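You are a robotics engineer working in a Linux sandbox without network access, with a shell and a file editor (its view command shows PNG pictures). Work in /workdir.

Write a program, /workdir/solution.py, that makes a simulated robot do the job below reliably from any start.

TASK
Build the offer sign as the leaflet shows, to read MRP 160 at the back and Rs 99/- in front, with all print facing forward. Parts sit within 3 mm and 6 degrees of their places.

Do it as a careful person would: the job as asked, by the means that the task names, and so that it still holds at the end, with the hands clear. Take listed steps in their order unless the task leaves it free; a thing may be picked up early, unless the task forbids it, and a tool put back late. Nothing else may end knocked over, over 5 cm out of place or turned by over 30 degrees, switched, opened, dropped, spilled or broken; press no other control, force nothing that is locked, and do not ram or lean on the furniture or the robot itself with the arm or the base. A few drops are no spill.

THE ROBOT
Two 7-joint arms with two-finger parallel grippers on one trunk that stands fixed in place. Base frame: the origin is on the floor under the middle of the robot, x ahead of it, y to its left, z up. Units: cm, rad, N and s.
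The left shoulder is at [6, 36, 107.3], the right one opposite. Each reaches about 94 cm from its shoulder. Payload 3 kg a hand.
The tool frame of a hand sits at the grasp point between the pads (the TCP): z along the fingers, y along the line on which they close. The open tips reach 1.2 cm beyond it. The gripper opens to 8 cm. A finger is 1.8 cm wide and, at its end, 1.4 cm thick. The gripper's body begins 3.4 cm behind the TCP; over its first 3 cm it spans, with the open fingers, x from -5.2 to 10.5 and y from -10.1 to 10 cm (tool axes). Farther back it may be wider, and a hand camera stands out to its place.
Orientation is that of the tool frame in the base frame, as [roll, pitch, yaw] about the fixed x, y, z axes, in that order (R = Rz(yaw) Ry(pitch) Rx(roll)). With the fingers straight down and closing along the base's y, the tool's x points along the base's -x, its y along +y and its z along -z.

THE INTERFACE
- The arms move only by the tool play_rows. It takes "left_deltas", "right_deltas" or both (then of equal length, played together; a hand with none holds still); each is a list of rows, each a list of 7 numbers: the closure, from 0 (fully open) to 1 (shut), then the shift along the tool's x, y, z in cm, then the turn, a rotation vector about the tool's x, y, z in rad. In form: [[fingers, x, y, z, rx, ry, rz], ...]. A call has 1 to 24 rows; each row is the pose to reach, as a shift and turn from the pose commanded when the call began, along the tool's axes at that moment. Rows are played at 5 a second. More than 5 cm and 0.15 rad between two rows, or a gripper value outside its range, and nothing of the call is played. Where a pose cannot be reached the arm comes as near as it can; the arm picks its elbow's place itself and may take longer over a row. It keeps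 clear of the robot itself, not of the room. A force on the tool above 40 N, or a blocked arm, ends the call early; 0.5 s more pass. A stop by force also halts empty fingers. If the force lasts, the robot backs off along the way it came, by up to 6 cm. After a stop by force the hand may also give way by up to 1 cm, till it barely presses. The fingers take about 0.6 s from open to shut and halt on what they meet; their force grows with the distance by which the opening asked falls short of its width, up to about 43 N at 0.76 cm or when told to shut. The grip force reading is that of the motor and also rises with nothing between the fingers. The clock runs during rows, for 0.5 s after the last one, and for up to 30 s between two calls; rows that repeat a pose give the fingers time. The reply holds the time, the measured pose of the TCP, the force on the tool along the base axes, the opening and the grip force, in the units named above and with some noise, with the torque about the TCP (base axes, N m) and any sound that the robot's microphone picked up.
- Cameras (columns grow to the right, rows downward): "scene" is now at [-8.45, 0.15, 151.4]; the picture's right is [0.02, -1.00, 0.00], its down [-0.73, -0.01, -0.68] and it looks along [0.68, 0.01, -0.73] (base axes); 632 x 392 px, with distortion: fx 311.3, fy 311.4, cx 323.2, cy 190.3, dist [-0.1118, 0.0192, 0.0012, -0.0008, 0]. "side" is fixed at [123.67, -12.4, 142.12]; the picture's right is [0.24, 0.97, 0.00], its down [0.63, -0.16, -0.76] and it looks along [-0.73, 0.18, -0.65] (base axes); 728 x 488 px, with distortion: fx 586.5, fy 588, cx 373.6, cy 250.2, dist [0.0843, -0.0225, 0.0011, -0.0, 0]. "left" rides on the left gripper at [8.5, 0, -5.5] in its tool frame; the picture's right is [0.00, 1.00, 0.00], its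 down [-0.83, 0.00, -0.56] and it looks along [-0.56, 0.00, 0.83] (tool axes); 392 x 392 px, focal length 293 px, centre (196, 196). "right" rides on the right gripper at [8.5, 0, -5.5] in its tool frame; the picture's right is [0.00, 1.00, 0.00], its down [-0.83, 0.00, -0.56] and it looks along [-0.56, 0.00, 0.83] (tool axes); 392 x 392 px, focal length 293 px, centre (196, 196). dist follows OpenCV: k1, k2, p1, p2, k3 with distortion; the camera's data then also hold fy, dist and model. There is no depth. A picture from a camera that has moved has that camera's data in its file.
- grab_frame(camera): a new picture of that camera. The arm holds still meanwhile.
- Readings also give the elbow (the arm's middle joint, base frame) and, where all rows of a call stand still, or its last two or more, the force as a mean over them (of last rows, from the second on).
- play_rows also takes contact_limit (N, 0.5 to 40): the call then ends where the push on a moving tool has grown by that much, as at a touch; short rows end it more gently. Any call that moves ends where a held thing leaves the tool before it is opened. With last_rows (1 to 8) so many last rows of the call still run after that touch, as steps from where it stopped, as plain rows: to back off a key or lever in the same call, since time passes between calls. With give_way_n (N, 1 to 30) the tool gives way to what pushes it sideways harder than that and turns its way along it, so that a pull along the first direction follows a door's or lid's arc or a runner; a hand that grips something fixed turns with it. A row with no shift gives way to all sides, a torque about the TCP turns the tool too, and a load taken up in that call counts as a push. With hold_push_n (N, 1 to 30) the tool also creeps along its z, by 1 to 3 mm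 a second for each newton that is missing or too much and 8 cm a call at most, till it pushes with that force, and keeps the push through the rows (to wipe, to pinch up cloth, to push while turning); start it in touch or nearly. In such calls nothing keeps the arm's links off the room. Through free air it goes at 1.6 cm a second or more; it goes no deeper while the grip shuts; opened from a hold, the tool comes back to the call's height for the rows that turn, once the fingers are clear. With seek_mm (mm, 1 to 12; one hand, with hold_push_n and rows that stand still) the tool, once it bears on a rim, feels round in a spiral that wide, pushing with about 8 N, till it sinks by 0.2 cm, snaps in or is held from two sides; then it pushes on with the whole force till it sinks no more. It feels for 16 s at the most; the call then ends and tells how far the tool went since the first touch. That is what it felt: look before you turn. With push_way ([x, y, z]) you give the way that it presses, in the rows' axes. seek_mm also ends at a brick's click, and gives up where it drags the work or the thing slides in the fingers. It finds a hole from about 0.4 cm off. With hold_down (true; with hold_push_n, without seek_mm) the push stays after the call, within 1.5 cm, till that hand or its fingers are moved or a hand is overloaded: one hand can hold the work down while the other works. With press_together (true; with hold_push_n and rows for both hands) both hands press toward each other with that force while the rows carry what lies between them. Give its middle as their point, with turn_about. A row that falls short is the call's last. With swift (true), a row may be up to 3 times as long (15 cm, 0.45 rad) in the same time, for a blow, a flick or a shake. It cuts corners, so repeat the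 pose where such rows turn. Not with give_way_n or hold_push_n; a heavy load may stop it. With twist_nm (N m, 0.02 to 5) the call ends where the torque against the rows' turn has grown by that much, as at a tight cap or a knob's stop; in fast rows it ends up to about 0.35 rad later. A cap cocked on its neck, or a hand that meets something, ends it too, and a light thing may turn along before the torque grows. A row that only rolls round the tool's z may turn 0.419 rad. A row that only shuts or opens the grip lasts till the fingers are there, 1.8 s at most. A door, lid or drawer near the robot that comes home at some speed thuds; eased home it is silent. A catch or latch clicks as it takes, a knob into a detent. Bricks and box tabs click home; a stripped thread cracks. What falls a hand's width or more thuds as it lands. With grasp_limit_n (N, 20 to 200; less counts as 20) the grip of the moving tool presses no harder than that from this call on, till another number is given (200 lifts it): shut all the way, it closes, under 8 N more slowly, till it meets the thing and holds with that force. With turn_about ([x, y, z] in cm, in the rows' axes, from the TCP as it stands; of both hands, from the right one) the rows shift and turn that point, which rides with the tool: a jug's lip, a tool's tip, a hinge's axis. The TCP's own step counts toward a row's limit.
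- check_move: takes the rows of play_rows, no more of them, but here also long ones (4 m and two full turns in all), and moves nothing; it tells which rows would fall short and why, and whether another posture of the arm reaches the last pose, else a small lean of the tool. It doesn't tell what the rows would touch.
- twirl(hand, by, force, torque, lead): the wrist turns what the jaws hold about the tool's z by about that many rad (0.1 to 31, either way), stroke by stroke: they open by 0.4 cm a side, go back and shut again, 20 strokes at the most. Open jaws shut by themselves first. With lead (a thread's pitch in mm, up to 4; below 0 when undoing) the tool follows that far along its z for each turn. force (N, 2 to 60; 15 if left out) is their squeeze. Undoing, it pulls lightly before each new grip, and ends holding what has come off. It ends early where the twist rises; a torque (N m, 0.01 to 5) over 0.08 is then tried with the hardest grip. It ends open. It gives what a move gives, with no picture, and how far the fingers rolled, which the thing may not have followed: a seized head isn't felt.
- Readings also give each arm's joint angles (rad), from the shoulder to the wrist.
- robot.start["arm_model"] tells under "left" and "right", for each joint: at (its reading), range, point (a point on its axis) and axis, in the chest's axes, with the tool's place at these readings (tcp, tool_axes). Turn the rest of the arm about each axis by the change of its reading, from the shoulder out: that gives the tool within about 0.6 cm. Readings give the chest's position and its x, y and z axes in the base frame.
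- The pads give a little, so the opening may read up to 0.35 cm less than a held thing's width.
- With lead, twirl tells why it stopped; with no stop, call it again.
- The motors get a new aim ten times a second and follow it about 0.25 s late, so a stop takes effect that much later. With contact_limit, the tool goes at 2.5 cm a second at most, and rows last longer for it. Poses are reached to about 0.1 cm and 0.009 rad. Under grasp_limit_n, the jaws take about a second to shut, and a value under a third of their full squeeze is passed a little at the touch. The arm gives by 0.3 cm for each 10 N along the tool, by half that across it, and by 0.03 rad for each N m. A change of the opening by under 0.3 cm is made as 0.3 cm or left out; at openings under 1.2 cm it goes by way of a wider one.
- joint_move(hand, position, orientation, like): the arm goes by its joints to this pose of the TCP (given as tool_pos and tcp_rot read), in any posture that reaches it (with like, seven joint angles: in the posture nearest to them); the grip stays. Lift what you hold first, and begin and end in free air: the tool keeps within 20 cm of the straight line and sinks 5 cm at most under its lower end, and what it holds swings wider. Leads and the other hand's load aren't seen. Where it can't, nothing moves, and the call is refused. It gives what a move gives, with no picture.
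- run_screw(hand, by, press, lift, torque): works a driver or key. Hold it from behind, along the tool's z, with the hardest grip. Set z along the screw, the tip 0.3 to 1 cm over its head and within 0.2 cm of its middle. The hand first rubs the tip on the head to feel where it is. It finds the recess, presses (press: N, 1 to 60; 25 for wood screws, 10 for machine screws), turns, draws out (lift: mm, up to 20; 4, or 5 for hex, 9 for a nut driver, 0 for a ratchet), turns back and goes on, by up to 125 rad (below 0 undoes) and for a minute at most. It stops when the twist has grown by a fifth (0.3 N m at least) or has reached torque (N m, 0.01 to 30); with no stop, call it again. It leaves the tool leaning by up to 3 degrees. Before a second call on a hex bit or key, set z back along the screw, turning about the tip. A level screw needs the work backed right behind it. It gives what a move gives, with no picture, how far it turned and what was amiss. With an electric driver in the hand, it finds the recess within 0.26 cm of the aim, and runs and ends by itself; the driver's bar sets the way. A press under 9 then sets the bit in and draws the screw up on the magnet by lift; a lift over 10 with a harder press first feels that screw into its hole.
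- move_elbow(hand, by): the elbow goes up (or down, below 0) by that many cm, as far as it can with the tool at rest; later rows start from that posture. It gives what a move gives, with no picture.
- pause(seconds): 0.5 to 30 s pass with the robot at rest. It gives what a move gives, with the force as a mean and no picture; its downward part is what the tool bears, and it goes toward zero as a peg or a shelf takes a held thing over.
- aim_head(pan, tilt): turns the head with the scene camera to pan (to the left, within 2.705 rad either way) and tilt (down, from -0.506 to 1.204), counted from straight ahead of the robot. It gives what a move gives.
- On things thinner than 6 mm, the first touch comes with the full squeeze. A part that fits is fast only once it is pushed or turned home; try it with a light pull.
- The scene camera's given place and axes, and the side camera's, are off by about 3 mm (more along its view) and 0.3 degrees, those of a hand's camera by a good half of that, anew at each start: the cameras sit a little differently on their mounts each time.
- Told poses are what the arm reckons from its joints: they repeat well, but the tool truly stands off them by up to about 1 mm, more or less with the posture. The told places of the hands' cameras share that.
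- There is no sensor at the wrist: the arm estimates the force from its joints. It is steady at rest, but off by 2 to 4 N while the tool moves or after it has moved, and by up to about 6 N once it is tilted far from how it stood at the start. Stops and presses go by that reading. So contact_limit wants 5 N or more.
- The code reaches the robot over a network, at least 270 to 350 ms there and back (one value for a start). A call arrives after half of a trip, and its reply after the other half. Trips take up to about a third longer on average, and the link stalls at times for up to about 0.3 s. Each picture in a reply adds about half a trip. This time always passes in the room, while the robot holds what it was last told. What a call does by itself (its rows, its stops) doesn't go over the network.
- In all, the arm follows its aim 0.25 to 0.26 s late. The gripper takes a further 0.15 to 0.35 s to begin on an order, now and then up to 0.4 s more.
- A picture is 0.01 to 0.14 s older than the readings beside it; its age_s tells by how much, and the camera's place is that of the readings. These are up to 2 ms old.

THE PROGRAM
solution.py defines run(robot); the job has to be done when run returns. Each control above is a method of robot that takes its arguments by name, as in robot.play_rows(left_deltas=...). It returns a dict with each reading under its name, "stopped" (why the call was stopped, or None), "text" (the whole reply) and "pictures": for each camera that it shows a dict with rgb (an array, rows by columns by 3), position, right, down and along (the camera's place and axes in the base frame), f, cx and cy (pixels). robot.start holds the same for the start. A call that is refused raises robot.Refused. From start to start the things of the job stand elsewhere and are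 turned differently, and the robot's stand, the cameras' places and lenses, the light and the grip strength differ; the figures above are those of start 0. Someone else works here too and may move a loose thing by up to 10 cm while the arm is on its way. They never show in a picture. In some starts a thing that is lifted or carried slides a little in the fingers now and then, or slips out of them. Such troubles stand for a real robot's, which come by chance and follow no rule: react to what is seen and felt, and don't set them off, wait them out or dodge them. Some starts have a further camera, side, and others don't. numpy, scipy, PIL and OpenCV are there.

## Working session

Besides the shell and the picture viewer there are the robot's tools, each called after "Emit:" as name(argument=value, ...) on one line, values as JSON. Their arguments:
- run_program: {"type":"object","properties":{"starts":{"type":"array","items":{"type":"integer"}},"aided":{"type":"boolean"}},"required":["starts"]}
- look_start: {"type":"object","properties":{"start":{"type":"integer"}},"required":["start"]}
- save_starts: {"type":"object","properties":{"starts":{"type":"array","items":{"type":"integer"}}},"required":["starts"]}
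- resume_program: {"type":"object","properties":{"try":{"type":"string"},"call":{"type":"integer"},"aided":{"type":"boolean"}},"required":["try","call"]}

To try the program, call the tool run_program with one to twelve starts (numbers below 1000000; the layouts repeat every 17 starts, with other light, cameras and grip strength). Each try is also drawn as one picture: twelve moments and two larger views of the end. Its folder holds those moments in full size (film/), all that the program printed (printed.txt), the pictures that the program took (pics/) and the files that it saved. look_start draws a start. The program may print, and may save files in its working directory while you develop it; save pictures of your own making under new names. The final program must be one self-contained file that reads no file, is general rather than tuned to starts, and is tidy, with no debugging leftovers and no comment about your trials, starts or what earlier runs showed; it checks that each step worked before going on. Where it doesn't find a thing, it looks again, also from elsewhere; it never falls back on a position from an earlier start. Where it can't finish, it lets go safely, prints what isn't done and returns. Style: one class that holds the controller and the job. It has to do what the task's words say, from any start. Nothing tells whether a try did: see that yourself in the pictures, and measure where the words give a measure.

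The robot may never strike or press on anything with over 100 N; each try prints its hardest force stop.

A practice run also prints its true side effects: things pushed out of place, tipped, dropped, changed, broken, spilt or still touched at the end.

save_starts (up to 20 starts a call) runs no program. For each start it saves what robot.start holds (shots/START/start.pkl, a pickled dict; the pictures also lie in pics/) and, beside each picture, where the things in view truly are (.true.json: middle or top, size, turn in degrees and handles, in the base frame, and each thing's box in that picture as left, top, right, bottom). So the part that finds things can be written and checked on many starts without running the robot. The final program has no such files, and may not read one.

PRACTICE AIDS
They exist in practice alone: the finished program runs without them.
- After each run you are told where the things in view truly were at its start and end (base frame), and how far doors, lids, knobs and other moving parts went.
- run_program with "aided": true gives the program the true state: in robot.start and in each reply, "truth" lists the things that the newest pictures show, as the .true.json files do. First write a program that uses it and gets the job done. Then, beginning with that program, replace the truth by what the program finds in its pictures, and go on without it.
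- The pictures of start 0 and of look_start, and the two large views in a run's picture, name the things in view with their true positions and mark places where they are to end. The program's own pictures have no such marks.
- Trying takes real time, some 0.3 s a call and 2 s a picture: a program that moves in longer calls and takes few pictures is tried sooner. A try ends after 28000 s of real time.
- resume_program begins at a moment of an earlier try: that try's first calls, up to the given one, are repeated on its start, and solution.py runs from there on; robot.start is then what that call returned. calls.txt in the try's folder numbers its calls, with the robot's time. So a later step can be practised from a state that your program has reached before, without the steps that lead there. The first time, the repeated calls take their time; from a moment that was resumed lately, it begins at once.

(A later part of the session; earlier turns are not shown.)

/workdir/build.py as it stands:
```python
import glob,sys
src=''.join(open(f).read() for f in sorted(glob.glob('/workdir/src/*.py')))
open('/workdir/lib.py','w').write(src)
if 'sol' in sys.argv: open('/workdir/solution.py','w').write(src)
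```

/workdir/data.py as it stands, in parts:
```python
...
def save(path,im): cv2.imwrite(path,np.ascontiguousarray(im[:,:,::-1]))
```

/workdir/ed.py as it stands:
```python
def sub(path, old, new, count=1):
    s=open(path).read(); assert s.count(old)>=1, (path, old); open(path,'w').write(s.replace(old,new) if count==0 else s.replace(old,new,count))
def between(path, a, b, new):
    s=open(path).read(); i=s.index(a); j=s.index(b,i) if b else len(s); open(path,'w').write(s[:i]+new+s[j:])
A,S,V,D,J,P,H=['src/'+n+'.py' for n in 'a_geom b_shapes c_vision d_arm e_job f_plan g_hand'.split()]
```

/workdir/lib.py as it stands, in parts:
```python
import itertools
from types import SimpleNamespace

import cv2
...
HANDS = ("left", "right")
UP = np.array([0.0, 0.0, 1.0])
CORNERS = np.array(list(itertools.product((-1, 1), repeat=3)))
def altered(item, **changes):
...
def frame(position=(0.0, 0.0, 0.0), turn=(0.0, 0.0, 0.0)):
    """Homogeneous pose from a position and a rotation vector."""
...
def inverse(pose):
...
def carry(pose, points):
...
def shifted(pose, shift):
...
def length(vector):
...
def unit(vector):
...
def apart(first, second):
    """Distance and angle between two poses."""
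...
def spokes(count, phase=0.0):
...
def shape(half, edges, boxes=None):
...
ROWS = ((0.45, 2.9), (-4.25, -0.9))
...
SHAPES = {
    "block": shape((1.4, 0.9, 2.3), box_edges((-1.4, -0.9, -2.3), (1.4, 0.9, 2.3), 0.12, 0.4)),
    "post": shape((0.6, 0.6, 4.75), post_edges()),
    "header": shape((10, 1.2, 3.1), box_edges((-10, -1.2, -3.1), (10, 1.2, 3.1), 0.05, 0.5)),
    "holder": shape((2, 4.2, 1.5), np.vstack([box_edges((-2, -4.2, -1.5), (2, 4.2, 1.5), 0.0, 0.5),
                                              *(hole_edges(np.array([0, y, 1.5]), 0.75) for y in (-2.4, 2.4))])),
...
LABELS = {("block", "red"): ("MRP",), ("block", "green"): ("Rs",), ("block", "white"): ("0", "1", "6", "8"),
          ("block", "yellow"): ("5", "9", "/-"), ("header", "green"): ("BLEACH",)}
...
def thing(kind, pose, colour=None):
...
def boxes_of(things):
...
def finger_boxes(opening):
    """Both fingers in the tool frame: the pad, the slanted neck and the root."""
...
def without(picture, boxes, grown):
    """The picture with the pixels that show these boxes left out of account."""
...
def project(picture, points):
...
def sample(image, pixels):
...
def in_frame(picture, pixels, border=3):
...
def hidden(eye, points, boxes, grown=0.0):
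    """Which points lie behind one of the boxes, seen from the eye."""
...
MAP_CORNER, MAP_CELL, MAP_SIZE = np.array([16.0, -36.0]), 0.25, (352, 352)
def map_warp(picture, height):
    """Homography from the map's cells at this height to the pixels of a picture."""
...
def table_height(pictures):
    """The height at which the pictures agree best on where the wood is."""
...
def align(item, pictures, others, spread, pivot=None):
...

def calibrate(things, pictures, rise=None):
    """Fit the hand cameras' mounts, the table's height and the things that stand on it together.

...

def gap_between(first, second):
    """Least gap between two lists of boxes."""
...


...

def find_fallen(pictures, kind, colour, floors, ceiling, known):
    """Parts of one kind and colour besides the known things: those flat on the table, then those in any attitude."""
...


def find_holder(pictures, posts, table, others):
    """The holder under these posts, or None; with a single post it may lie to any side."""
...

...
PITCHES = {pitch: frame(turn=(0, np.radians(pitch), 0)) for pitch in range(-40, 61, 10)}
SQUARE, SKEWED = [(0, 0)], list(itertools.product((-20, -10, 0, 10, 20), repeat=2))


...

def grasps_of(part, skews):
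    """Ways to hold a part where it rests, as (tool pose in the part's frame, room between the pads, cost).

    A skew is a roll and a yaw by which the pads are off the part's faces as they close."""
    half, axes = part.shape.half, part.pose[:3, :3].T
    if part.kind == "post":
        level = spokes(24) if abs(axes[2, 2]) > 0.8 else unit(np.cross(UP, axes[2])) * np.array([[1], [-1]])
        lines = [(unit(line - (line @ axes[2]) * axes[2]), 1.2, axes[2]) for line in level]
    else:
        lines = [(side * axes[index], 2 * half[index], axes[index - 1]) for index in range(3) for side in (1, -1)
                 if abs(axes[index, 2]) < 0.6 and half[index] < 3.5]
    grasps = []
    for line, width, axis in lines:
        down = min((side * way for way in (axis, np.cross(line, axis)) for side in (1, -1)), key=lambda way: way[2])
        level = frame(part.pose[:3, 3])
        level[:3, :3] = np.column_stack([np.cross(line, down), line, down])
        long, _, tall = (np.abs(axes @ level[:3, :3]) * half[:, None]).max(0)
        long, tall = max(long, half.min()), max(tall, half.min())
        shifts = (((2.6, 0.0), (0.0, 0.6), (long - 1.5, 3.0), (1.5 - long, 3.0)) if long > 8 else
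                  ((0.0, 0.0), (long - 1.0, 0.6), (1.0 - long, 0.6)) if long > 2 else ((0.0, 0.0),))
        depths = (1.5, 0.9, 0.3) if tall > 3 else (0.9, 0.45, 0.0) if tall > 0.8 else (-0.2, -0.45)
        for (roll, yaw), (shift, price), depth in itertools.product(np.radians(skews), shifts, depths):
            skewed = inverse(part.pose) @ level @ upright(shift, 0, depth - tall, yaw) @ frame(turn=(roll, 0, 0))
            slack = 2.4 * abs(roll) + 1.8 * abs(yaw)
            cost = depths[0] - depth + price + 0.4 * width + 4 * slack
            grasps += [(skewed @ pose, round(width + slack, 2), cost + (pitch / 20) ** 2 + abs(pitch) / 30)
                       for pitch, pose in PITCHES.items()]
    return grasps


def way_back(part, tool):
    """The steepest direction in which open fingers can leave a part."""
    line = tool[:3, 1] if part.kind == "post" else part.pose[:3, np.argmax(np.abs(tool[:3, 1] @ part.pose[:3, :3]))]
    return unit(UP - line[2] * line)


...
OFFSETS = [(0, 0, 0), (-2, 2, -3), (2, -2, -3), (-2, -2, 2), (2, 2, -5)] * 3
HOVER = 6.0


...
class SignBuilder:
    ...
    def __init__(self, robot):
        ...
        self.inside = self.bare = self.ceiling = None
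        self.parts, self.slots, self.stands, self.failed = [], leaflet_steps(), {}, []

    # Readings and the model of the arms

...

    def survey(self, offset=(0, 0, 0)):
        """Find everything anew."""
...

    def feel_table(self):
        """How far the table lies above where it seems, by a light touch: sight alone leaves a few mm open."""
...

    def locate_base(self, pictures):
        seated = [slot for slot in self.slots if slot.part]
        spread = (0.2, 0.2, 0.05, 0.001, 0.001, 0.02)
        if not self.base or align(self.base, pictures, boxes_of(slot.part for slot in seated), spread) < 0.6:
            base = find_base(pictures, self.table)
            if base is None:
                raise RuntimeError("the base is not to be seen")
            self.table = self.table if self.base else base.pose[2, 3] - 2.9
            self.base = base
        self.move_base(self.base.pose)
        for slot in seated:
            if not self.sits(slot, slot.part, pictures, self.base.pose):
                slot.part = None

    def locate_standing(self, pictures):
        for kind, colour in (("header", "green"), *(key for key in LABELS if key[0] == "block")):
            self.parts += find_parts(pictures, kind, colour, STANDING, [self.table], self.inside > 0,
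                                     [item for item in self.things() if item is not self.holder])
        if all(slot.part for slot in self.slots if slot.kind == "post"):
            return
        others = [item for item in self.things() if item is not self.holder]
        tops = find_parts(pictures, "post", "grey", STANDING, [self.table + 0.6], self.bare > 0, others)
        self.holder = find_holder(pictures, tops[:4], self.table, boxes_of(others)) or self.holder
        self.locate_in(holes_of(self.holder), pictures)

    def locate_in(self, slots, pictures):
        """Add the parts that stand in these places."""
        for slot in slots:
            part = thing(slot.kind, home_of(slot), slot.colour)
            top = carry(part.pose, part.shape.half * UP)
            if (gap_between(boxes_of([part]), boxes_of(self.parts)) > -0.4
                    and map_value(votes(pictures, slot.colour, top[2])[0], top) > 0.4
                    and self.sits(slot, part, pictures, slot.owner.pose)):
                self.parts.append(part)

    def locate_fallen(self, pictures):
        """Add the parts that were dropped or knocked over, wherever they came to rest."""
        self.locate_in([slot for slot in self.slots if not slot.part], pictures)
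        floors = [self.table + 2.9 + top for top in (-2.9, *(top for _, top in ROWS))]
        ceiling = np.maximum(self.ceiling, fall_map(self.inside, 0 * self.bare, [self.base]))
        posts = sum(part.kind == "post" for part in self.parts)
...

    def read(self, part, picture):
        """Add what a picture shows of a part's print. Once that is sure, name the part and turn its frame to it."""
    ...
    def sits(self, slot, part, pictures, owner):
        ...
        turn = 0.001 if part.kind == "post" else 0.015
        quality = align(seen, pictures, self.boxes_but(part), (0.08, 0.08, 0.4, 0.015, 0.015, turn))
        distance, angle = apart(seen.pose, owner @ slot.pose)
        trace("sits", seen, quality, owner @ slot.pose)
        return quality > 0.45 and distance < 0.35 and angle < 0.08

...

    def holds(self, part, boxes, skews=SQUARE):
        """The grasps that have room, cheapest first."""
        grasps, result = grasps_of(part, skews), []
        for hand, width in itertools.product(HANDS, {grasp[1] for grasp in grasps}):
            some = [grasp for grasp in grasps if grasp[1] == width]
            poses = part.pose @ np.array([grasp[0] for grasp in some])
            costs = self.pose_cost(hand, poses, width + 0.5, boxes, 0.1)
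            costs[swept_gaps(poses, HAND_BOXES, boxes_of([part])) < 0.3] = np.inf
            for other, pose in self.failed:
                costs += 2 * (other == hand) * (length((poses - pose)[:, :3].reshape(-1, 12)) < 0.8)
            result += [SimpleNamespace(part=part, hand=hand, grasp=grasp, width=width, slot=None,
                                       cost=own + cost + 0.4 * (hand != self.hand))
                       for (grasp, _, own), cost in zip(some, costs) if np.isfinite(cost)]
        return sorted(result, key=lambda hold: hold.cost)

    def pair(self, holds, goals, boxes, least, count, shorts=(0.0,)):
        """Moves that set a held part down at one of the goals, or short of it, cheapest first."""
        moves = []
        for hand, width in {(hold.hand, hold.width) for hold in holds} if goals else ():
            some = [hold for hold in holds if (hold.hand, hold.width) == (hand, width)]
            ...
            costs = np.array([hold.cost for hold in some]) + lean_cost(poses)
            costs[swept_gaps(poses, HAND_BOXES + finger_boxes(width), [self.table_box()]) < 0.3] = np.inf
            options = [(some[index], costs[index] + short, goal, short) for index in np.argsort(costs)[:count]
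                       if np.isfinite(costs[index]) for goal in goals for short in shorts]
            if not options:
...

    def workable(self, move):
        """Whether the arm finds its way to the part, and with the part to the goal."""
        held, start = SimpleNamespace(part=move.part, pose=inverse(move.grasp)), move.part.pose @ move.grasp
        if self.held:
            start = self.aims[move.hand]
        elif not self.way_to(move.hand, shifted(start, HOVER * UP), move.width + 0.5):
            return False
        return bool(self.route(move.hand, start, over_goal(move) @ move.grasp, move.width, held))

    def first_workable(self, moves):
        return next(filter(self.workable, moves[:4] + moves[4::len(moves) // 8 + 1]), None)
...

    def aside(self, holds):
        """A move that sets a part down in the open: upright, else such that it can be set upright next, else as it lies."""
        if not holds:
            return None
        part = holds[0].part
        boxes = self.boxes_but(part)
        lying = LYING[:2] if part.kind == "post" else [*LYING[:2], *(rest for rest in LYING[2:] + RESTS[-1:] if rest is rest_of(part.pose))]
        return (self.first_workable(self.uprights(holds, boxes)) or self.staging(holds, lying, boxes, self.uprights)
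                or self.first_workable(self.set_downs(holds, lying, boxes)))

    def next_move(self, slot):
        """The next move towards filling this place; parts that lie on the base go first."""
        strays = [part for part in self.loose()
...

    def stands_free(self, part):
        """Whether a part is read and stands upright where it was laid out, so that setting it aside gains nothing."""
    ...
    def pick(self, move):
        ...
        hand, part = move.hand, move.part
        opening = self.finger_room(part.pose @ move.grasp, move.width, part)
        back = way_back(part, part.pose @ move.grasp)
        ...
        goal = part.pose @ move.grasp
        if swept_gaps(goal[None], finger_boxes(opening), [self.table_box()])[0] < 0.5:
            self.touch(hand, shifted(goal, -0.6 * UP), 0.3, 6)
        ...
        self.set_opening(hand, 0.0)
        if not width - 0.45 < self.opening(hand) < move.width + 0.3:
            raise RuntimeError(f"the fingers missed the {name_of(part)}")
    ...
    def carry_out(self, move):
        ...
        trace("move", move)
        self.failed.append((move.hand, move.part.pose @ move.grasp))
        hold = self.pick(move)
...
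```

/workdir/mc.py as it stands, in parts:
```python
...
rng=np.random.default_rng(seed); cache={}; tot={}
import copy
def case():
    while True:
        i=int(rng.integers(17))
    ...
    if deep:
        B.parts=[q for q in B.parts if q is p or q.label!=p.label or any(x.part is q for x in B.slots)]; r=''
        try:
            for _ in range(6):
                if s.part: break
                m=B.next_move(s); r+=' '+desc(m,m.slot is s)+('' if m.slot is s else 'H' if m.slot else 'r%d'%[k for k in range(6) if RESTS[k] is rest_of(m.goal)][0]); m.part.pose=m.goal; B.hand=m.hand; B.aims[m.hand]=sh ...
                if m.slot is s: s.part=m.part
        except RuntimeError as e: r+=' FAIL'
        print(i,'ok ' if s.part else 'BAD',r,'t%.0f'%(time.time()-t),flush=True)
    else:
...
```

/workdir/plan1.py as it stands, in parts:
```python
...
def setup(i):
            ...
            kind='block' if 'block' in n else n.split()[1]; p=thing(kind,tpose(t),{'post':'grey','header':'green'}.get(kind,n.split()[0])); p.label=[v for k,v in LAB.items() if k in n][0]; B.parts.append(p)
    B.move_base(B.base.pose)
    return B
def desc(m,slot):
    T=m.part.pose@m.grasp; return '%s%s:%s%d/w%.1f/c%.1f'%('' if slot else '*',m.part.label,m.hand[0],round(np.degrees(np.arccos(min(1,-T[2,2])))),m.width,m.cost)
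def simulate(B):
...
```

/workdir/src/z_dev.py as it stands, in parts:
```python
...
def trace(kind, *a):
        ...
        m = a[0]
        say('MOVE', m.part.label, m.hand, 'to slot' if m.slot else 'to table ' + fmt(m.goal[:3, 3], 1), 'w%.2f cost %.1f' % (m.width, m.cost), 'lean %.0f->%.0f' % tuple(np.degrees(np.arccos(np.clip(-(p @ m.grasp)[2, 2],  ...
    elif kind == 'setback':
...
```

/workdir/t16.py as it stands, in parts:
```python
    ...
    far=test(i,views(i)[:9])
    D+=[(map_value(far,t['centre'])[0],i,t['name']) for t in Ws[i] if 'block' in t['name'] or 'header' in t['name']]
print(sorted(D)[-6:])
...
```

View /workdir/v/a.png

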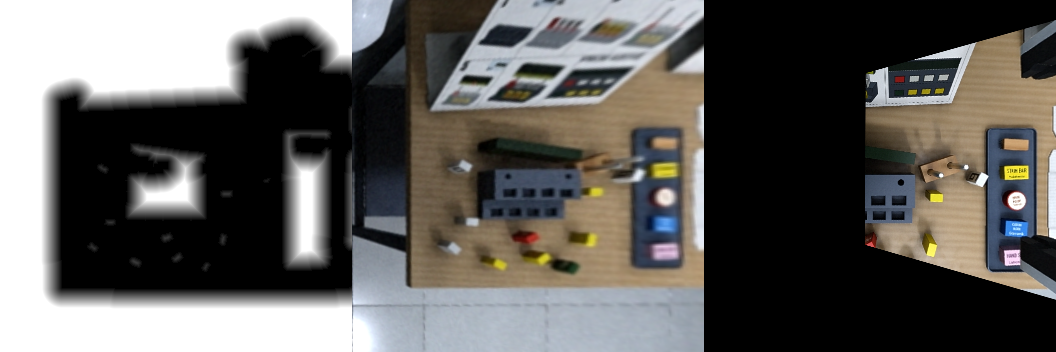

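```bash
cd /workdir && cp -r src src_ctx4 && sed -i "s/if 'block' in t\['name'\] or/if 'block' in t['name'] and 'cistern' not in t['name'] or/" t16.py && python t16.py | head -1 | cut -c1-400 && cat > e.py <<'EOF'
from ed import *
sub(A,"import itertools\n","import itertools\nfrom collections import Counter\n")
sub(V,'''def calibrate(''','''def coloured(part, pictures, others):
    """Whether a part shows its colour where it can be seen. A post mirrors its surroundings, but for its bright tip."""
    if part.kind != "post":
        local = np.array(list(itertools.product((-0.5, 0.5), (-0.5, 0.5), np.linspace(-0.85, 0.85, 8)))) * part.shape.half
    elif abs(part.pose[2, 2]) > 0.9:
        local = 0.15 * spokes(8) + 4.75 * np.sign(part.pose[2, 2]) * UP
    else:
        return True
    points, shown = carry(part.pose, local), []
    for picture in pictures:
        pixels = project(picture, points)
        clear = in_frame(picture, pixels) & ~hidden(picture.pose[:3, 3], points, others + picture.fingers, 0.15)
        shown += list(sample(picture.masks["white" if part.kind == "post" else part.colour], pixels[None])[0][clear])
    return len(shown) > 0 and np.mean(shown) > 0.4


def calibrate(''')
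sub(V,'''def gap_between(''','''def beside_wood(bare):
    """The cells on which a part may stand on the table itself, and not on some tray."""
    return ndimage.distance_transform_edt(bare == 0) * MAP_CELL < 2.5


def gap_between(''')
between(V,'def find_fallen(','def find_holder(','''def find_flat(pictures, kind, colour, table, ceiling, known):
    """Parts of one kind and colour, besides the known things, that rest on the table on one of their faces."""
    rests = LYING[:1] if kind == "post" else STANDING + LYING[:3:2]
    return [part for part in find_parts(pictures, kind, colour, rests, [table], ceiling > 0, known)
            if coloured(part, pictures, boxes_of(known))]


def find_tumbled(pictures, kind, colour, floors, ceiling, known):
    """Parts of one kind and colour, besides the known things, in any attitude, best first."""
    alike = boxes_of(item for item in known if item.colour == colour or item.kind == "leaflet"
                     or item.kind == "post" and colour == "white" or item.kind != "holder" and colour == "grey")
    pictures, others, found = [without(picture, alike, 0.3) for picture in pictures], boxes_of(known), []
    for picture in pictures if colour in ("white", "grey") else ():
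        picture.free *= cv2.warpPerspective((ceiling > 0).astype(np.float32), map_warp(picture, floors[0]),
                                            picture.free.shape[::-1])
    for lump in colour_lumps(pictures, colour, floors[0], ceiling, others):
        fits = []
        for score, pose in fit_silhouette(pictures, kind, colour, lump, floors[0], others)[::8]:
            part = thing(kind, pose, colour)
            align(part, pictures, others, (0.2, 0.2, 0.2, *[0.25 / part.shape.half.max()] * 3))
            part.pose = settled(part, floors)
            fits.append((align(part, pictures, others, leeway(part)), score, part))
        quality, score, part = max(fits, key=lambda fit: fit[0])
        trace("candidate", part, score, quality)
        if quality > 0.6 and score > 0.4 and all(gap_between(boxes_of([part]), boxes_of([item])) > -0.4
                                                 - 1.5 * (item.kind in ("base", "post")) for item in known):
            found.append((quality + score, part))
    return [part for _, part in sorted(found, key=lambda fit: -fit[0])]


def find_in(pictures, kind, colour, slots, known):
    """Parts of one kind and colour that stand in these places, if only part of the way in or leaning."""
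    found, others = [], boxes_of(known)
    for slot in slots:
        home, fits = slot.owner.pose @ slot.pose, []
        if gap_between(boxes_of([thing(kind, home)]), boxes_of(item for item in known if item.kind == kind)) < -0.4:
            continue
        foot = home @ frame((0, 0, slot.depth / 2 - SHAPES[kind].half[2]))
        for rise, lean in itertools.product((0.0, 0.4 * slot.depth, 0.8 * slot.depth), (0.01, 0.07)):
            part = thing(kind, shifted(home, rise * UP), colour)
            spread = (0.06, 0.06, 0.2, lean, lean / (4 if kind == "header" else 1), 0.001 if kind == "post" else 0.015)
            fits.append((align(part, pictures, others, spread, foot) - 0.03 * rise - 0.5 * lean, part))
        quality, part = max(fits, key=lambda fit: fit[0])
        trace("candidate", part, 0, quality)
        if quality > 0.62 and coloured(part, pictures, others):
            found.append(part)
    return found


''')
between(J,'    def survey(','    def feel_table(','''    def survey(self, offset):
        """Look at the work area from all sides: check what is known, and search for what is missing."""
        if self.overview is None:
            self.park_both()
            self.state = self.robot.aim_head(pan=0.12, tilt=0.85)
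            self.overview = self.look("scene")
        pictures = self.look_around(offset)
        if self.ceiling is None:
            self.find_all(pictures)
        else:
            self.locate_base(pictures)
            self.map_table(pictures)
            self.check_parts(pictures)
            self.find_missing(pictures)
        for part in self.parts:
            for picture in pictures:
                self.read(part, picture)
        self.read_closely()
        self.take_stock()
        trace("survey", self)

    def find_all(self, pictures):
        """Find the table and all that stands on it, and fit the cameras' mounts to that."""
        self.table, self.base, self.holder, self.parts = table_height(pictures), None, None, []
        self.locate_base(pictures)
        self.refine_cameras([self.base], pictures)
        self.map_table(pictures)
        for kind, colour in sorted(LABELS, key=lambda sort: sort[0] != "header"):
            self.parts += find_parts(pictures, kind, colour, STANDING, [self.table], beside_wood(self.bare), self.things())
        self.locate_holder(pictures)
        self.parts += find_in(pictures, "post", "grey", holes_of(self.holder), self.things())
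        fixed = [item for item in self.things() if item is not self.leaflet]
        self.refine_cameras(fixed, pictures, self.feel_table())
        self.ceiling = fall_map(self.inside, self.bare, fixed)

    def map_table(self, pictures):
        self.inside, self.bare = table_maps(pictures + [self.overview], self.table)
        self.leaflet = find_leaflet(pictures + [self.overview], self.table, self.inside, self.bare) or self.leaflet

''')
between(J,'    def locate_base(','    def read(self','''    def locate_base(self, pictures):
        seated = boxes_of(slot.part for slot in self.slots if slot.part)
        if not self.base or align(self.base, pictures, seated, (0.2, 0.2, 0.05, 0.001, 0.001, 0.02)) < 0.6:
            base = find_base(pictures, self.table)
            if base is None:
                raise RuntimeError("the base is not to be seen")
            self.table = self.table if self.base else base.pose[2, 3] - 2.9
            self.base = base
        self.move_base(self.base.pose)

    def locate_holder(self, pictures):
        if self.holder and self.stays(self.holder, pictures):
            return
        others = [item for item in self.things() if item is not self.holder]
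        tops = find_parts(pictures, "post", "grey", STANDING, [self.table + 0.6], self.bare > 0, others)
        self.holder = find_holder(pictures, tops[:4], self.table, boxes_of(others)) or self.holder

    def stays(self, item, pictures):
        """Whether the pictures show a thing about where it was; if so, its pose is fitted to them."""
        seen, others = altered(item), self.boxes_but(item)
        quality = align(seen, pictures, others, leeway(item))
        trace("confirm", seen, quality, item.pose)
        if quality < 0.7 or item.colour and not coloured(seen, pictures, others):
            return False
        item.pose = seen.pose
        return True

    def check_parts(self, pictures):
        """Forget the parts that are no longer where they were."""
        kept = [part for part in self.loose() if self.stays(part, pictures)]
        for slot in self.slots:
            if slot.part and not self.sits(slot, slot.part, pictures, self.base.pose):
                slot.part = None
        self.parts = kept + [slot.part for slot in self.slots if slot.part]
        self.locate_holder(pictures)

    def find_missing(self, pictures):
        """Search for the parts that are not accounted for, wherever they may have been put or come to rest."""
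        missing = self.stock - Counter((part.kind, part.colour, part.label) for part in self.parts)
        floors = [self.table + 2.9 + top for top in (-2.9, *(top for _, top in ROWS))]
        ceiling = np.maximum(self.ceiling, fall_map(self.inside, 0 * self.bare, [self.base]))
        for (kind, colour), count in Counter(sort[:2] for sort in sorted(missing.elements(), key=str)[::-1]).items():
            places = [slot for slot in self.slots + holes_of(self.holder) if slot.kind == kind and not slot.part]
            for find, *where in ((find_in, places), (find_flat, self.table, ceiling), (find_tumbled, floors, ceiling)):
                found = find(pictures, kind, colour, *where, self.things())[:count] if count else []
                self.parts, count = self.parts + found, count - len(found)

    def take_stock(self):
        """Note which parts there are, which are in their places and where the others stand."""
        self.stock |= Counter((part.kind, part.colour, part.label) for part in self.parts if part.label)
        for part in self.loose():
            for slot in self.slots:
                distance, angle = apart(part.pose, home_of(slot))
                if not slot.part and part.label == slot.label and distance < 0.35 and angle < 0.08:
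                    slot.part = part
            if part.label and self.stands_free(part):
                self.stands[part.label] = part.pose
        if not all(slot.part for slot in self.slots if slot.kind == "post"):
            self.slots[-1].part = None

''')
sub(J,'''        self.parts, self.slots, self.stands, self.failed = [], leaflet_steps(), {}, []
''','''        self.parts, self.slots, self.stands, self.failed = [], leaflet_steps(), {}, []
        self.stock = Counter((slot.kind, slot.colour, slot.label) for slot in self.slots)
''')
sub(J,'''        quality = align(seen, pictures, self.boxes_but(part), (0.08, 0.08, 0.4, 0.015, 0.015, turn))
''','''        quality = align(seen, pictures, self.boxes_but(part), (0.08, 0.08, 0.4, 0.015, 0.015, turn))
        if len(pictures) > 2 and (quality < 0.65 or not coloured(seen, pictures, self.boxes_but(part))):
            return False
''')
EOF
python e.py && python build.py && grep -h ' sits ' runs/020_start4[134]/log.txt runs/018*/log.txt | awk '{k=$3; if (k!="post" && k!="BLEACH") k="block"; q=$4; gsub(/[q\[\]]/,"",q); print k, q}' | sort | awk '{a[$1]=a[$1]" "$2} END{for(k in a){n=split(a[k],v," "); print k, n, v[1],v[2],v[3],v[4],v[5],v[int(n/2)]}}'
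```

```text
[(np.float64(1.75), 7, 'sign header'), (np.float64(1.75), 9, 'sign header'), (np.float64(1.75), 14, 'sign header'), (np.float64(1.75), 16, 'sign header'), (np.float64(2.0), 2, 'sign header'), (np.float64(2.25), 8, 'sign header')]
block 112 0.61 0.77 0.83 0.84 0.85 0.97
post 42 0.56 0.62 0.62 0.75 0.75 0.90
BLEACH 14 0.94 0.94 0.96 0.98 0.99 0.99
```

```bash
cd /workdir && cat > e.py <<'EOF'
from ed import *
sub(V,"* MAP_CELL < 2.5\n\n\ndef gap_between","* MAP_CELL < 3.0\n\n\ndef gap_between")
sub(V,'''        if quality > 0.62 and coloured(part, pictures, others):
            found.append(part)
''','''        if quality > 0.6 and coloured(part, pictures, others):
            distance, angle = apart(part.pose, home)
            found.append(altered(part, pose=home) if distance < 0.25 and angle < 0.03 else part)
''')
sub(D,'''SQUARE, SKEWED = [(0, 0)], list(itertools.product((-20, -10, 0, 10, 20), repeat=2))
''','''SQUARE = [(0, 0)]
SKEWED = [*itertools.product((-20, -10, 0, 10, 20), repeat=2), *((0, yaw) for yaw in (-60, -45, -30, 30, 45, 60))]
''')
between(D,'def grasps_of(','def way_back(','''def grasps_of(part, skews):
    """Ways to hold a part where it rests: the tool's pose in the part's frame and the room between the pads,
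    both before they close (approach, room) and once they have squared the part (grasp, width).

    A skew is a roll and a yaw by which the pads are off the part's faces as they close."""
    half, axes = part.shape.half, part.pose[:3, :3].T
    if part.kind == "post":
        level = spokes(24) if abs(axes[2, 2]) > 0.8 else unit(np.cross(UP, axes[2])) * np.array([[1], [-1]])
        lines = [(unit(line - (line @ axes[2]) * axes[2]), 1.2, axes[2]) for line in level]
    else:
        lines = [(side * axes[index], 2 * half[index], axes[index - 1]) for index in range(3) for side in (1, -1)
                 if abs(axes[index, 2]) < 0.6 and half[index] < 3.5]
    grasps = []
    for line, width, axis in lines:
        down = min((side * way for way in (axis, np.cross(line, axis)) for side in (1, -1)), key=lambda way: way[2])
        level = np.eye(4)
        level[:3, :3] = axes @ np.column_stack([np.cross(line, down), line, down])
        long, _, tall = np.maximum((np.abs(level[:3, :3]) * half[:, None]).max(0), half.min())
        shifts = (((2.6, 0.0), (0.0, 0.6), (long - 1.5, 3.0), (1.5 - long, 3.0)) if long > 8 else
                  ((0.0, 0.0), (long - 1.0, 0.6), (1.0 - long, 0.6)) if long > 2 else ((0.0, 0.0),))
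        depths = (1.5, 0.9, 0.3) if tall > 3 else (0.9, 0.45, 0.0) if tall > 0.8 else (-0.2, -0.45)
        for (roll, yaw), (shift, price), depth in itertools.product(np.radians(skews), shifts, depths):
            if abs(yaw) > 0.6 and long < 3 * width:
                continue
            square = level @ frame((shift, 0, depth - tall))
            skewed = square @ frame(turn=yaw * UP) @ frame(turn=(roll, 0, 0))
            room = round(width / np.cos(yaw) + 2.0 * abs(np.tan(yaw)) + 2.4 * abs(roll), 2)
            cost = depths[0] - depth + price + 0.4 * width + 10 * abs(roll) + 5 * abs(yaw)
            grasps += [SimpleNamespace(approach=skewed @ pose, room=room, grasp=square @ pose, width=width,
                                       cost=cost + (pitch / 20) ** 2 + abs(pitch) / 30)
                       for pitch, pose in PITCHES.items() if room < 7.5]
    return grasps


''')
between(P,'    def holds(','    def pair(','''    def holds(self, part, boxes, skews=SQUARE):
        """The grasps that have room, cheapest first."""
        grasps, own, result = grasps_of(part, skews), boxes_of([part]), []
        for room in {grasp.room for grasp in grasps}:
            some = [grasp for grasp in grasps if grasp.room == room]
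            poses = part.pose @ np.array([grasp.approach for grasp in some])
            swung = poses @ np.linalg.inv([grasp.grasp for grasp in some])
            fits = ((swept_gaps(poses, HAND_BOXES, own) > 0.3) & (swept_gaps(poses, finger_boxes(room + 1.0), own) > 0.1)
                    & (swept_gaps(swung, part.shape.boxes, boxes) > min(gap_between(own, boxes), 0) - 0.2))
            some, poses = list(itertools.compress(some, fits)), poses[fits]
            for hand in HANDS if some else ():
                costs = self.pose_cost(hand, poses, room + 0.5, boxes, 0.1) + 0.4 * (hand != self.hand)
                for other, pose in self.failed:
                    costs += 2 * (other == hand) * (length((poses - pose)[:, :3].reshape(-1, 12)) < 0.8)
                result += [altered(grasp, part=part, hand=hand, slot=None, cost=grasp.cost + cost)
                           for grasp, cost in zip(some, costs) if np.isfinite(cost)]
        return sorted(result, key=lambda hold: hold.cost)

''')
sub(P,'''            costs[swept_gaps(poses, HAND_BOXES + finger_boxes(width), [self.table_box()]) < 0.3] = np.inf
''','''            costs[swept_gaps(poses, HAND_BOXES + finger_boxes(width), [self.table_box()]) < 0.3] = np.inf
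            costs[np.abs(poses[:, 2, 1]) > 0.4] = np.inf
''')
between(P,'    def workable(','    def first_workable(','''    def workable(self, move):
        """Whether the arm finds its way to the part, and with the part to the goal."""
        start = self.aims[move.hand] if self.held else move.part.pose @ move.approach
        if not self.held and not self.way_to(move.hand, shifted(start, HOVER * UP), move.room + 0.5):
            return False
        held = SimpleNamespace(part=move.part, pose=inverse(move.grasp))
        return bool(self.route(move.hand, start, over_goal(move) @ move.grasp, move.width, held))

''')
between(P,'    def aside(','    def next_move(','''    def aside(self, holds):
        """A move that sets a part down in the open: upright, else such that it can be set upright next, else lying."""
        if not holds:
            return None
        part = holds[0].part
        boxes, lying = self.boxes_but(part), LYING[:2] if part.kind == "post" else LYING
        return (self.first_workable(self.uprights(holds, boxes))
                or cheapest(self.staging(holds, [rest], boxes, self.uprights) for rest in lying)
                or self.first_workable(self.set_downs(holds, lying, boxes))
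                or self.first_workable(self.set_downs(holds, RESTS[-1:] * (part.kind != "post"), boxes)))

''')
between(H,'        opening = self.finger_room(part.pose @ move.grasp','        if swept_gaps(goal[None], finger_boxes(opening), [self.table_box()])','''        opening = self.finger_room(part.pose @ move.approach, move.room, part)
        back = way_back(part, part.pose @ move.approach)
        self.travel(hand, shifted(part.pose @ move.approach, HOVER * back), opening)
        pictures = self.confirm(part)
        self.line(hand, shifted(part.pose @ move.approach, 2.0 * back), 1.0, contact_limit=8)
        pictures = self.confirm(part, pictures)
        goal = part.pose @ move.approach
''')
sub(H,"< self.opening(hand) < move.width + 0.3:","< self.opening(hand) < min(move.room, width + 1.0) + 0.3:")
sub(H,"self.failed.append((move.hand, move.part.pose @ move.grasp))","self.failed.append((move.hand, move.part.pose @ move.approach))")
sub('src/z_dev.py',"'w%.2f cost %.1f' % (m.width, m.cost)","'w%.1f/%.1f cost %.1f' % (m.width, getattr(m, 'room', 0), m.cost)")
sub('plan1.py',"T=m.part.pose@m.grasp; return","T=m.part.pose@m.approach; return")
sub('plan1.py',",m.width,m.cost)",",m.room,m.cost)")
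EOF
python e.py && python build.py && (timeout 550 python mc.py post 80 1 > p1.txt & timeout 550 python mc.py block 80 1 > p2.txt; wait; cat p1.txt p2.txt)
```

```text
post {'none': 43, 'skew': 15, 'square': 22}
block {'square': 60, 'skew': 13, 'none': 7}
```

```bash
cd /workdir && cat > mcv.py <<'EOF'
import sys; from mc import *
def top(B,p,extra=(),S=260,R=22):
    im=np.full((S,S,3),235,np.uint8); c=p.pose[:2,3]
    def px(P): return np.round((np.asarray(P)[...,:2]-c)*(1,-1)*S/(2*R)+S/2).astype(np.int32)
    for t in [B.leaflet]+[t for t in B.things() if t is not B.leaflet]:
        for T,h in boxes_of([t])[::-1]:
            col=(255,0,0) if t is p else {'base':(90,90,110),'leaflet':(200,200,255),'holder':(200,150,90),'header':(0,120,0),'post':(0,0,0)}.get(t.kind,(220,200,0))
            hull=cv2.convexHull(px(carry(T,CORNERS*h))); cv2.fillConvexPoly(im,hull,col); cv2.polylines(im,[hull],True,(0,0,0))
    for T,h in extra: cv2.polylines(im,[cv2.convexHull(px(carry(T,CORNERS*h)))],True,(255,0,255))
    im[0]=im[:,0]=0
    return im
if __name__=='__main__':
    ims=[]
    while len(ims)<n:
        i,B,s,p=case()
        if not B.holds(p,B.boxes_but(p)) and not B.holds(p,B.boxes_but(p),SKEWED): ims.append(top(B,p))
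    save('v/a.png',np.vstack([np.hstack(ims[i:i+4]) for i in range(0,len(ims),4)]))
EOF
python mcv.py post 12 1
```

```text
(no output)
```

View /workdir/v/a.png

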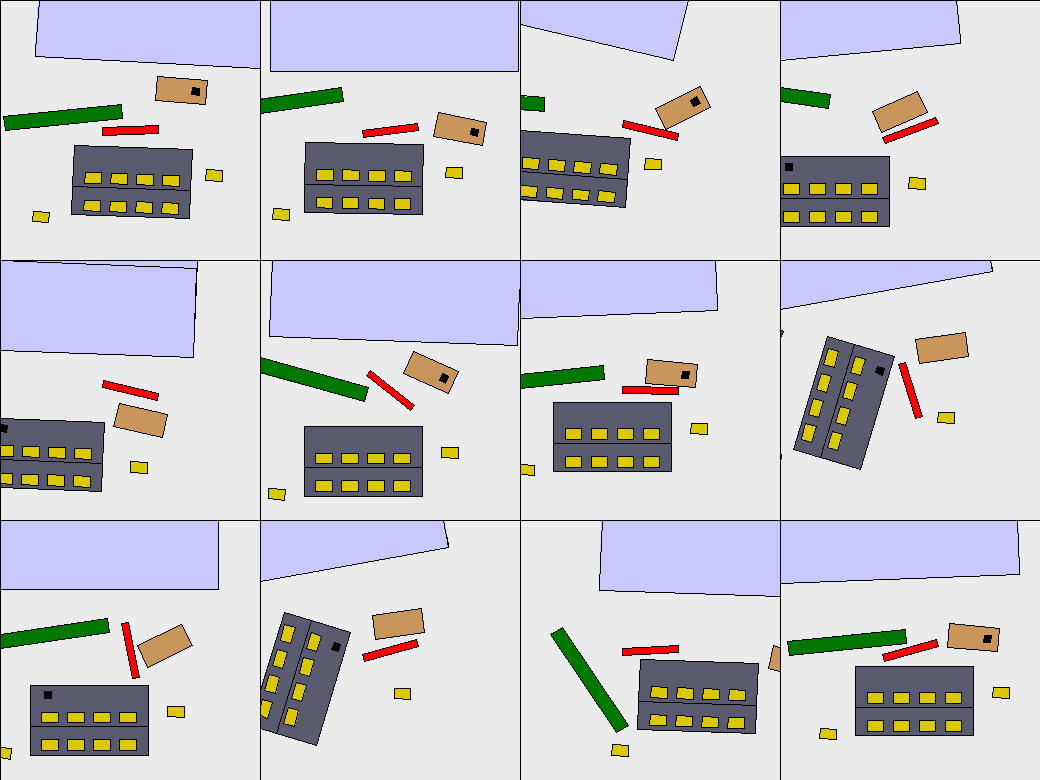

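```bash
cd /workdir && cat > e.py <<'EOF'
from ed import *
sub(D,'def way_back(','''def presses_of(part):
    """Tool poses that set the shut finger tips on top of a lying part, and the ways in which it then slides well."""
    axes, half, centre = part.pose[:3, :3], part.shape.half, part.pose[:3, 3]
    long = axes[:, np.argmax(half * (np.abs(axes[2]) < 0.5))]
    yaw, top = np.arctan2(long[1], long[0]), np.abs(axes[2]) @ half
    poses = []
    if part.kind == "post":
        for side, pitch, aside, along in itertools.product((-1, 1), range(-30, 31, 10), (0, -0.5, 0.5), (0, -2.5, 2.5)):
            poses.append(pointing(centre, yaw + side * np.pi / 2, np.radians(pitch)) @ frame((aside, along, -1.8)))
        return np.array(poses), spokes(2, yaw / np.pi)
    for turn, pitch in itertools.product(np.radians(range(0, 360, 15)), range(-30, 31, 10)):
        poses.append(pointing(centre + top * UP, yaw + turn, np.radians(pitch)) @ frame((0.9 * np.sign(pitch), 0, -1.2)))
    ways = spokes(16, 8 * yaw / np.pi)
    return np.array(poses), ways[(np.abs(ways @ axes) / half).max(1) * top < 1.8]


def way_back(''')
between(P,'    def next_move(','    def stands_free(','''    def slides(self, part):
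        """Moves that slide a lying part along under the finger tips, the shortest first."""
        boxes, (poses, ways), moves = self.boxes_but(part), presses_of(part), []
        least = min(gap_between(boxes_of([part]), boxes), 0.3) - 0.1
        starts = {hand: self.pose_cost(hand, poses, SHUT, boxes, 0.1) + lean_cost(poses) for hand in HANDS}
        for way in ways:
            costs = starts
            for distance in np.arange(1.5, 20, 1.5):
                goal, ends = shifted(part.pose, distance * way), frame(distance * way) @ poses
                if (swept_gaps(goal[None], part.shape.boxes, boxes)[0] < least
                        or map_value(self.inside, carry(goal, CORNERS * part.shape.half)).min() < 2.5
                        or map_value(self.ceiling, carry(goal, CORNERS * part.shape.half)).min() == 0):
                    break
                costs = {hand: np.maximum(costs[hand], self.pose_cost(hand, ends, SHUT, boxes, 0.1)) for hand in HANDS}
                hand = min(HANDS, key=lambda side: costs[side].min())
                if not np.isfinite(costs[hand].min()):
                    break
                press = inverse(part.pose) @ poses[costs[hand].argmin()]
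                moves.append(SimpleNamespace(part=part, hand=hand, approach=press, grasp=None, goal=goal, slot=None,
                                             cost=costs[hand].min() + 0.3 * distance))
        return sorted(moves, key=lambda move: move.cost)

    def sliding_out(self, part):
        """A slide that brings a shut-in part to where it can be taken with room to spare, or None."""
        boxes = self.boxes_but(part)
        roomy = [(pose, half + (0.5, 0.5, 0.0)) for pose, half in boxes]
        moves = self.slides(part) if np.abs(part.pose[2, :3]).max() > 0.995 else []
        for skews in (SQUARE, SKEWED):
            for move in moves[::len(moves) // 30 + 1]:
                if (self.holds(altered(part, pose=move.goal), roomy, skews)
                        and self.way_to(move.hand, shifted(part.pose @ move.approach, HOVER * UP), SHUT)):
                    return move
        return None

    def making_room(self, part):
        """A move that takes the nearest other part of the sign out of a shut-in part's way, or None."""
        around = [(part.pose, part.shape.half + 9.0)]
        needed = [other for other in self.loose() if other is not part and other.kind != "post"
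                  and any(slot.label == other.label and not slot.part for slot in self.slots)]
        for other in sorted(needed, key=lambda other: gap_between(boxes_of([other]), boxes_of([part]))):
            if gap_between(boxes_of([other]), around) < 0:
                boxes = self.boxes_but(other)
                move = self.first_workable(self.set_downs(self.holds(other, boxes), STANDING, boxes, around))
                if move:
                    return move
        return None

    def next_move(self, slot):
        """The next move towards filling this place; parts that lie on the base go first."""
        strays = [part for part in self.loose() if part.pose[2, 3] > self.table + 2.6
                  and gap_between(boxes_of([part]), boxes_of([self.base])) < 0.3]
        parts = (strays or [part for part in self.loose() if part.label == slot.label]
                 or [part for part in self.loose() if not part.label and part.colour == slot.colour])
        if not parts:
            raise RuntimeError(f"the {name_of(slot)} is not to be seen")
        for skews in (SQUARE, SKEWED):
            holds = [self.holds(part, self.boxes_but(part), skews) for part in parts]
            move = (cheapest(self.best_move(some, slot) for some, part in zip(holds, parts) if part.label == slot.label)
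                    or cheapest(self.aside(some) for some, part in zip(holds, parts) if not self.stands_free(part)))
            if move:
                return move
        move = cheapest(map(self.sliding_out, parts)) or cheapest(map(self.making_room, parts))
        if move is None:
            raise RuntimeError(f"no way to take hold of the {name_of(parts[0])}")
        return move

''')
sub(J,"HOVER = 6.0\n","HOVER, SHUT = 6.0, 0.3\n")
sub('plan1.py',"    B.move_base(B.base.pose)\n","    B.move_base(B.base.pose); B.ceiling=fall_map(B.inside,B.bare,[t for t in B.things() if t is not B.leaflet])\n")
sub('plan1.py',"T=m.part.pose@m.approach; return","T=m.part.pose@m.approach\n    if m.grasp is None: return 'SLIDE%.0f/c%.1f'%(apart(m.goal,m.part.pose)[0],m.cost)\n    return")
sub('mc.py',"B.aims[m.hand]=shifted(m.goal@m.grasp,HOVER*UP)","B.aims[m.hand]=shifted(m.goal@(m.approach if m.grasp is None else m.grasp),HOVER*UP)")
sub('mc.py',"        B.parts=[q for q in B.parts if q is p or q.label!=p.label or any(x.part is q for x in B.slots)]; r=''\n","""        r=''; twin=[q for q in B.loose() if q is not p and q.label==p.label]
        if twin: s.part=twin[0]; twin[0].pose=home_of(s); s=[x for x in B.slots if not x.part][0]
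""")
sub('mc.py',"        print(i,'ok '","        tot[bool(s.part)]=tot.get(bool(s.part),0)+1\n        if not s.part: FAILED.append((B,p)); pickle.dump([(i,[(t.kind,t.colour,t.label,t.pose) for t in b.things()],q.pose) for b,q in FAILED],open('failed_%s.pkl'%kind,'wb'))\n        print(i,'ok '")
sub('mc.py',"import copy\n","import copy\nFAILED=[]\n")
EOF
python e.py && python build.py && (timeout 560 python mc.py post 20 1 d > p1.txt & timeout 560 python mc.py post 20 2 d > p2.txt; wait; cat p1.txt p2.txt | sed 's/post//g' | cut -c1-140)
```

```text
4 ok   *BLEACH:r0/w2.4/c1.0r0 SLIDE11/c3.5r1 :l10/w1.2/c21.8 t4
10 ok   *:l10/w1.2/c21.1r1 :r40/w1.2/c14.6 t9
9 ok   *:r0/w1.6/c19.9r1 :l40/w1.2/c14.6 t9
7 BAD  *BLEACH:r0/w2.4/c4.0r0 FAIL t6
9 ok   :l20/w1.2/c17.6 t0
16 BAD  FAIL t4
6 ok   SLIDE3/c2.1r1 :l20/w1.2/c19.3 t1
13 ok   *:r0/w2.0/c20.5r1 :r50/w1.2/c14.4 t9
3 ok   SLIDE6/c2.2r1 *:l10/w5.9/c26.2r1 :l40/w1.2/c14.2 t18
0 ok   :r0/w5.9/c29.4 t1
10 ok   *BLEACH:r0/w2.4/c2.3r0 :l20/w3.7/c24.0 t8
10 ok   *:l0/w2.0/c21.7r1 :r30/w1.2/c15.2 t15
14 ok   :l0/w1.2/c25.6 t0
12 ok   :r30/w1.2/c15.0 t0
9 BAD  *BLEACH:r0/w2.4/c1.0r0 FAIL t5
1 ok   *:r10/w2.0/c22.0r1 :r40/w1.2/c14.2 t11
8 ok   :l30/w1.2/c17.6 t0
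1 ok   SLIDE6/c3.4r1 :r40/w1.2/c14.6 t2
14 ok   *BLEACH:r0/w2.4/c1.0r0 :l20/w1.2/c19.7 t1
1 ok   SLIDE4/c2.7r1 :l20/w1.2/c16.5 t2
 {True: 17, False: 3}
14 ok   *BLEACH:r0/w2.4/c1.0r0 :l30/w2.5/c18.9 t2
6 ok   *BLEACH:r10/w2.4/c3.1r0 SLIDE7/c3.8r1 :l30/w2.0/c17.6 t6
6 ok   *BLEACH:r10/w2.4/c3.1r0 SLIDE20/c8.4r1 :l40/w1.2/c14.6 t6
14 ok   *:l0/w1.2/c20.8r1 :l40/w1.2/c14.2 t10
7 BAD  FAIL t2
16 ok   :l30/w2.0/c17.4 t1
11 ok   :r40/w2.0/c15.9 t1
2 BAD  *BLEACH:r10/w2.4/c7.0r0 FAIL t2
10 BAD  *BLEACH:r0/w2.4/c2.3r0 FAIL t10
7 BAD  FAIL t1
7 BAD  *BLEACH:r0/w2.4/c4.0r0 FAIL t1
16 ok   *BLEACH:r0/w2.4/c1.2r0 :l30/w2.5/c18.4 t6
9 ok   SLIDE6/c3.3r1 :l20/w1.2/c17.3 t1
7 BAD  FAIL t0
10 ok   *BLEACH:r0/w2.4/c2.3r0 SLIDE4/c3.9r1 :l10/w5.9/c26.5 t4
12 ok   :r20/w1.2/c17.2 t0
16 ok   SLIDE6/c2.0r1 *:l10/w5.9/c26.1r1 :r40/w1.2/c14.6 t19
13 ok   *BLEACH:r0/w2.4/c1.0r0 SLIDE3/c1.8r1 :l40/w1.2/c14.4 t9
12 ok   :r40/w1.2/c14.2 t0
4 ok   *:l0/w1.2/c19.9r1 :r40/w1.2/c14.6 t9
 {True: 14, False: 6}
```

```bash
cd /workdir && cat > mcf.py <<'EOF'
import sys; sys.argv=[sys.argv[0],sys.argv[1],'0','0']
from mcv import *
def restore(rec):
    i,T,pose=rec; B=setup(i); B.parts=[]
    for k,c,l,P in T:
        if c: t=thing(k,P,c); t.label=l; B.parts.append(t)
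    for s in B.slots:
        for p in B.parts:
            if length(home_of(s)[:3,3]-p.pose[:3,3])<.1: s.part=p
    return B,[p for p in B.parts if length(p.pose[:3,3]-pose[:3,3])<.01][0]
R=pickle.load(open('failed_%s.pkl'%kind,'rb'))
if __name__=='__main__':
    ims=[]
    for r in R[:8]:
        B,p=restore(r); S=B.slides(p); ims.append(top(B,p,[b for m in S for b in boxes_of([altered(p,pose=m.goal)])])); print(r[0],len(S),len(B.holds(p,B.boxes_but(p))),len(B.holds(p,B.boxes_but(p),SKEWED)))
    while len(ims)%4: ims.append(ims[0]*0)
    save('v/a.png',np.vstack([np.hstack(ims[i:i+4]) for i in range(0,len(ims),4)]))
EOF
python mcf.py post
```

```text
9 5 0 5
9 0 4 65
9 8 0 0
```

View /workdir/v/a.png

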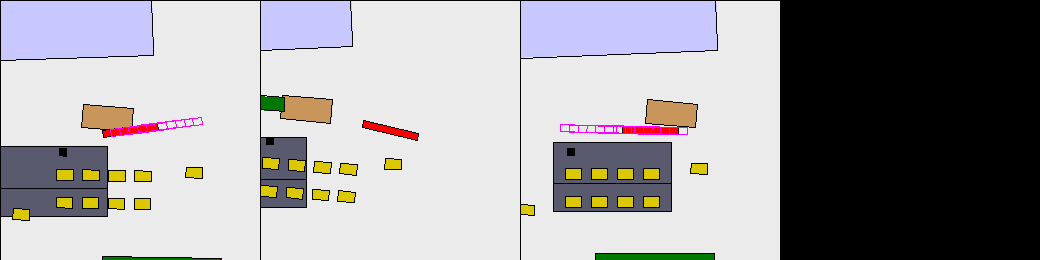

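```bash
cd /workdir && cat > e.py <<'EOF'
from ed import *
sub(P,"least = min(gap_between(boxes_of([part]), boxes), 0.3) - 0.1","least = min(gap_between(boxes_of([part]), boxes), 0.0) - 0.25")
sub('mc.py',"FAILED.append((B,p)); pickle.dump([(i,[(t.kind,t.colour,t.label,t.pose) for t in b.things()],q.pose) for b,q in FAILED],open('failed_%s.pkl'%kind,'wb'))","FAILED.append((i,[(t.kind,t.colour,t.label,t.pose) for t in B.things()],p.pose)); pickle.dump(FAILED,open('failed_%s%d.pkl'%(kind,seed),'wb'))")
sub('mcf.py',"R=pickle.load(open('failed_%s.pkl'%kind,'rb'))","import glob\nR=[r for f in sorted(glob.glob('failed_%s?.pkl'%kind)) for r in pickle.load(open(f,'rb'))]")
EOF
python e.py && python build.py && (timeout 560 python mc.py post 20 1 d > p1.txt & timeout 560 python mc.py post 20 2 d > p2.txt; wait; cat p1.txt p2.txt | grep -v ' ok ' | cut -c1-140); python mcf.py post
```

```text
7 BAD  *BLEACH:r0/w2.4/c4.0r0 FAIL t9
16 BAD  FAIL t4
9 BAD  *BLEACH:r0/w2.4/c1.0r0 FAIL t5
post {True: 17, False: 3}
7 BAD  FAIL t2
2 BAD  *BLEACH:r10/w2.4/c7.0r0 FAIL t2
10 BAD  *BLEACH:r0/w2.4/c2.3r0 FAIL t11
7 BAD  FAIL t1
7 BAD  *BLEACH:r0/w2.4/c4.0r0 FAIL t1
7 BAD  FAIL t0
post {True: 14, False: 6}
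7 7 0 0
16 6 0 1
9 8 0 0
7 3 0 0
2 1 0 0
10 7 0 0
7 1 0 0
7 0 0 0
```

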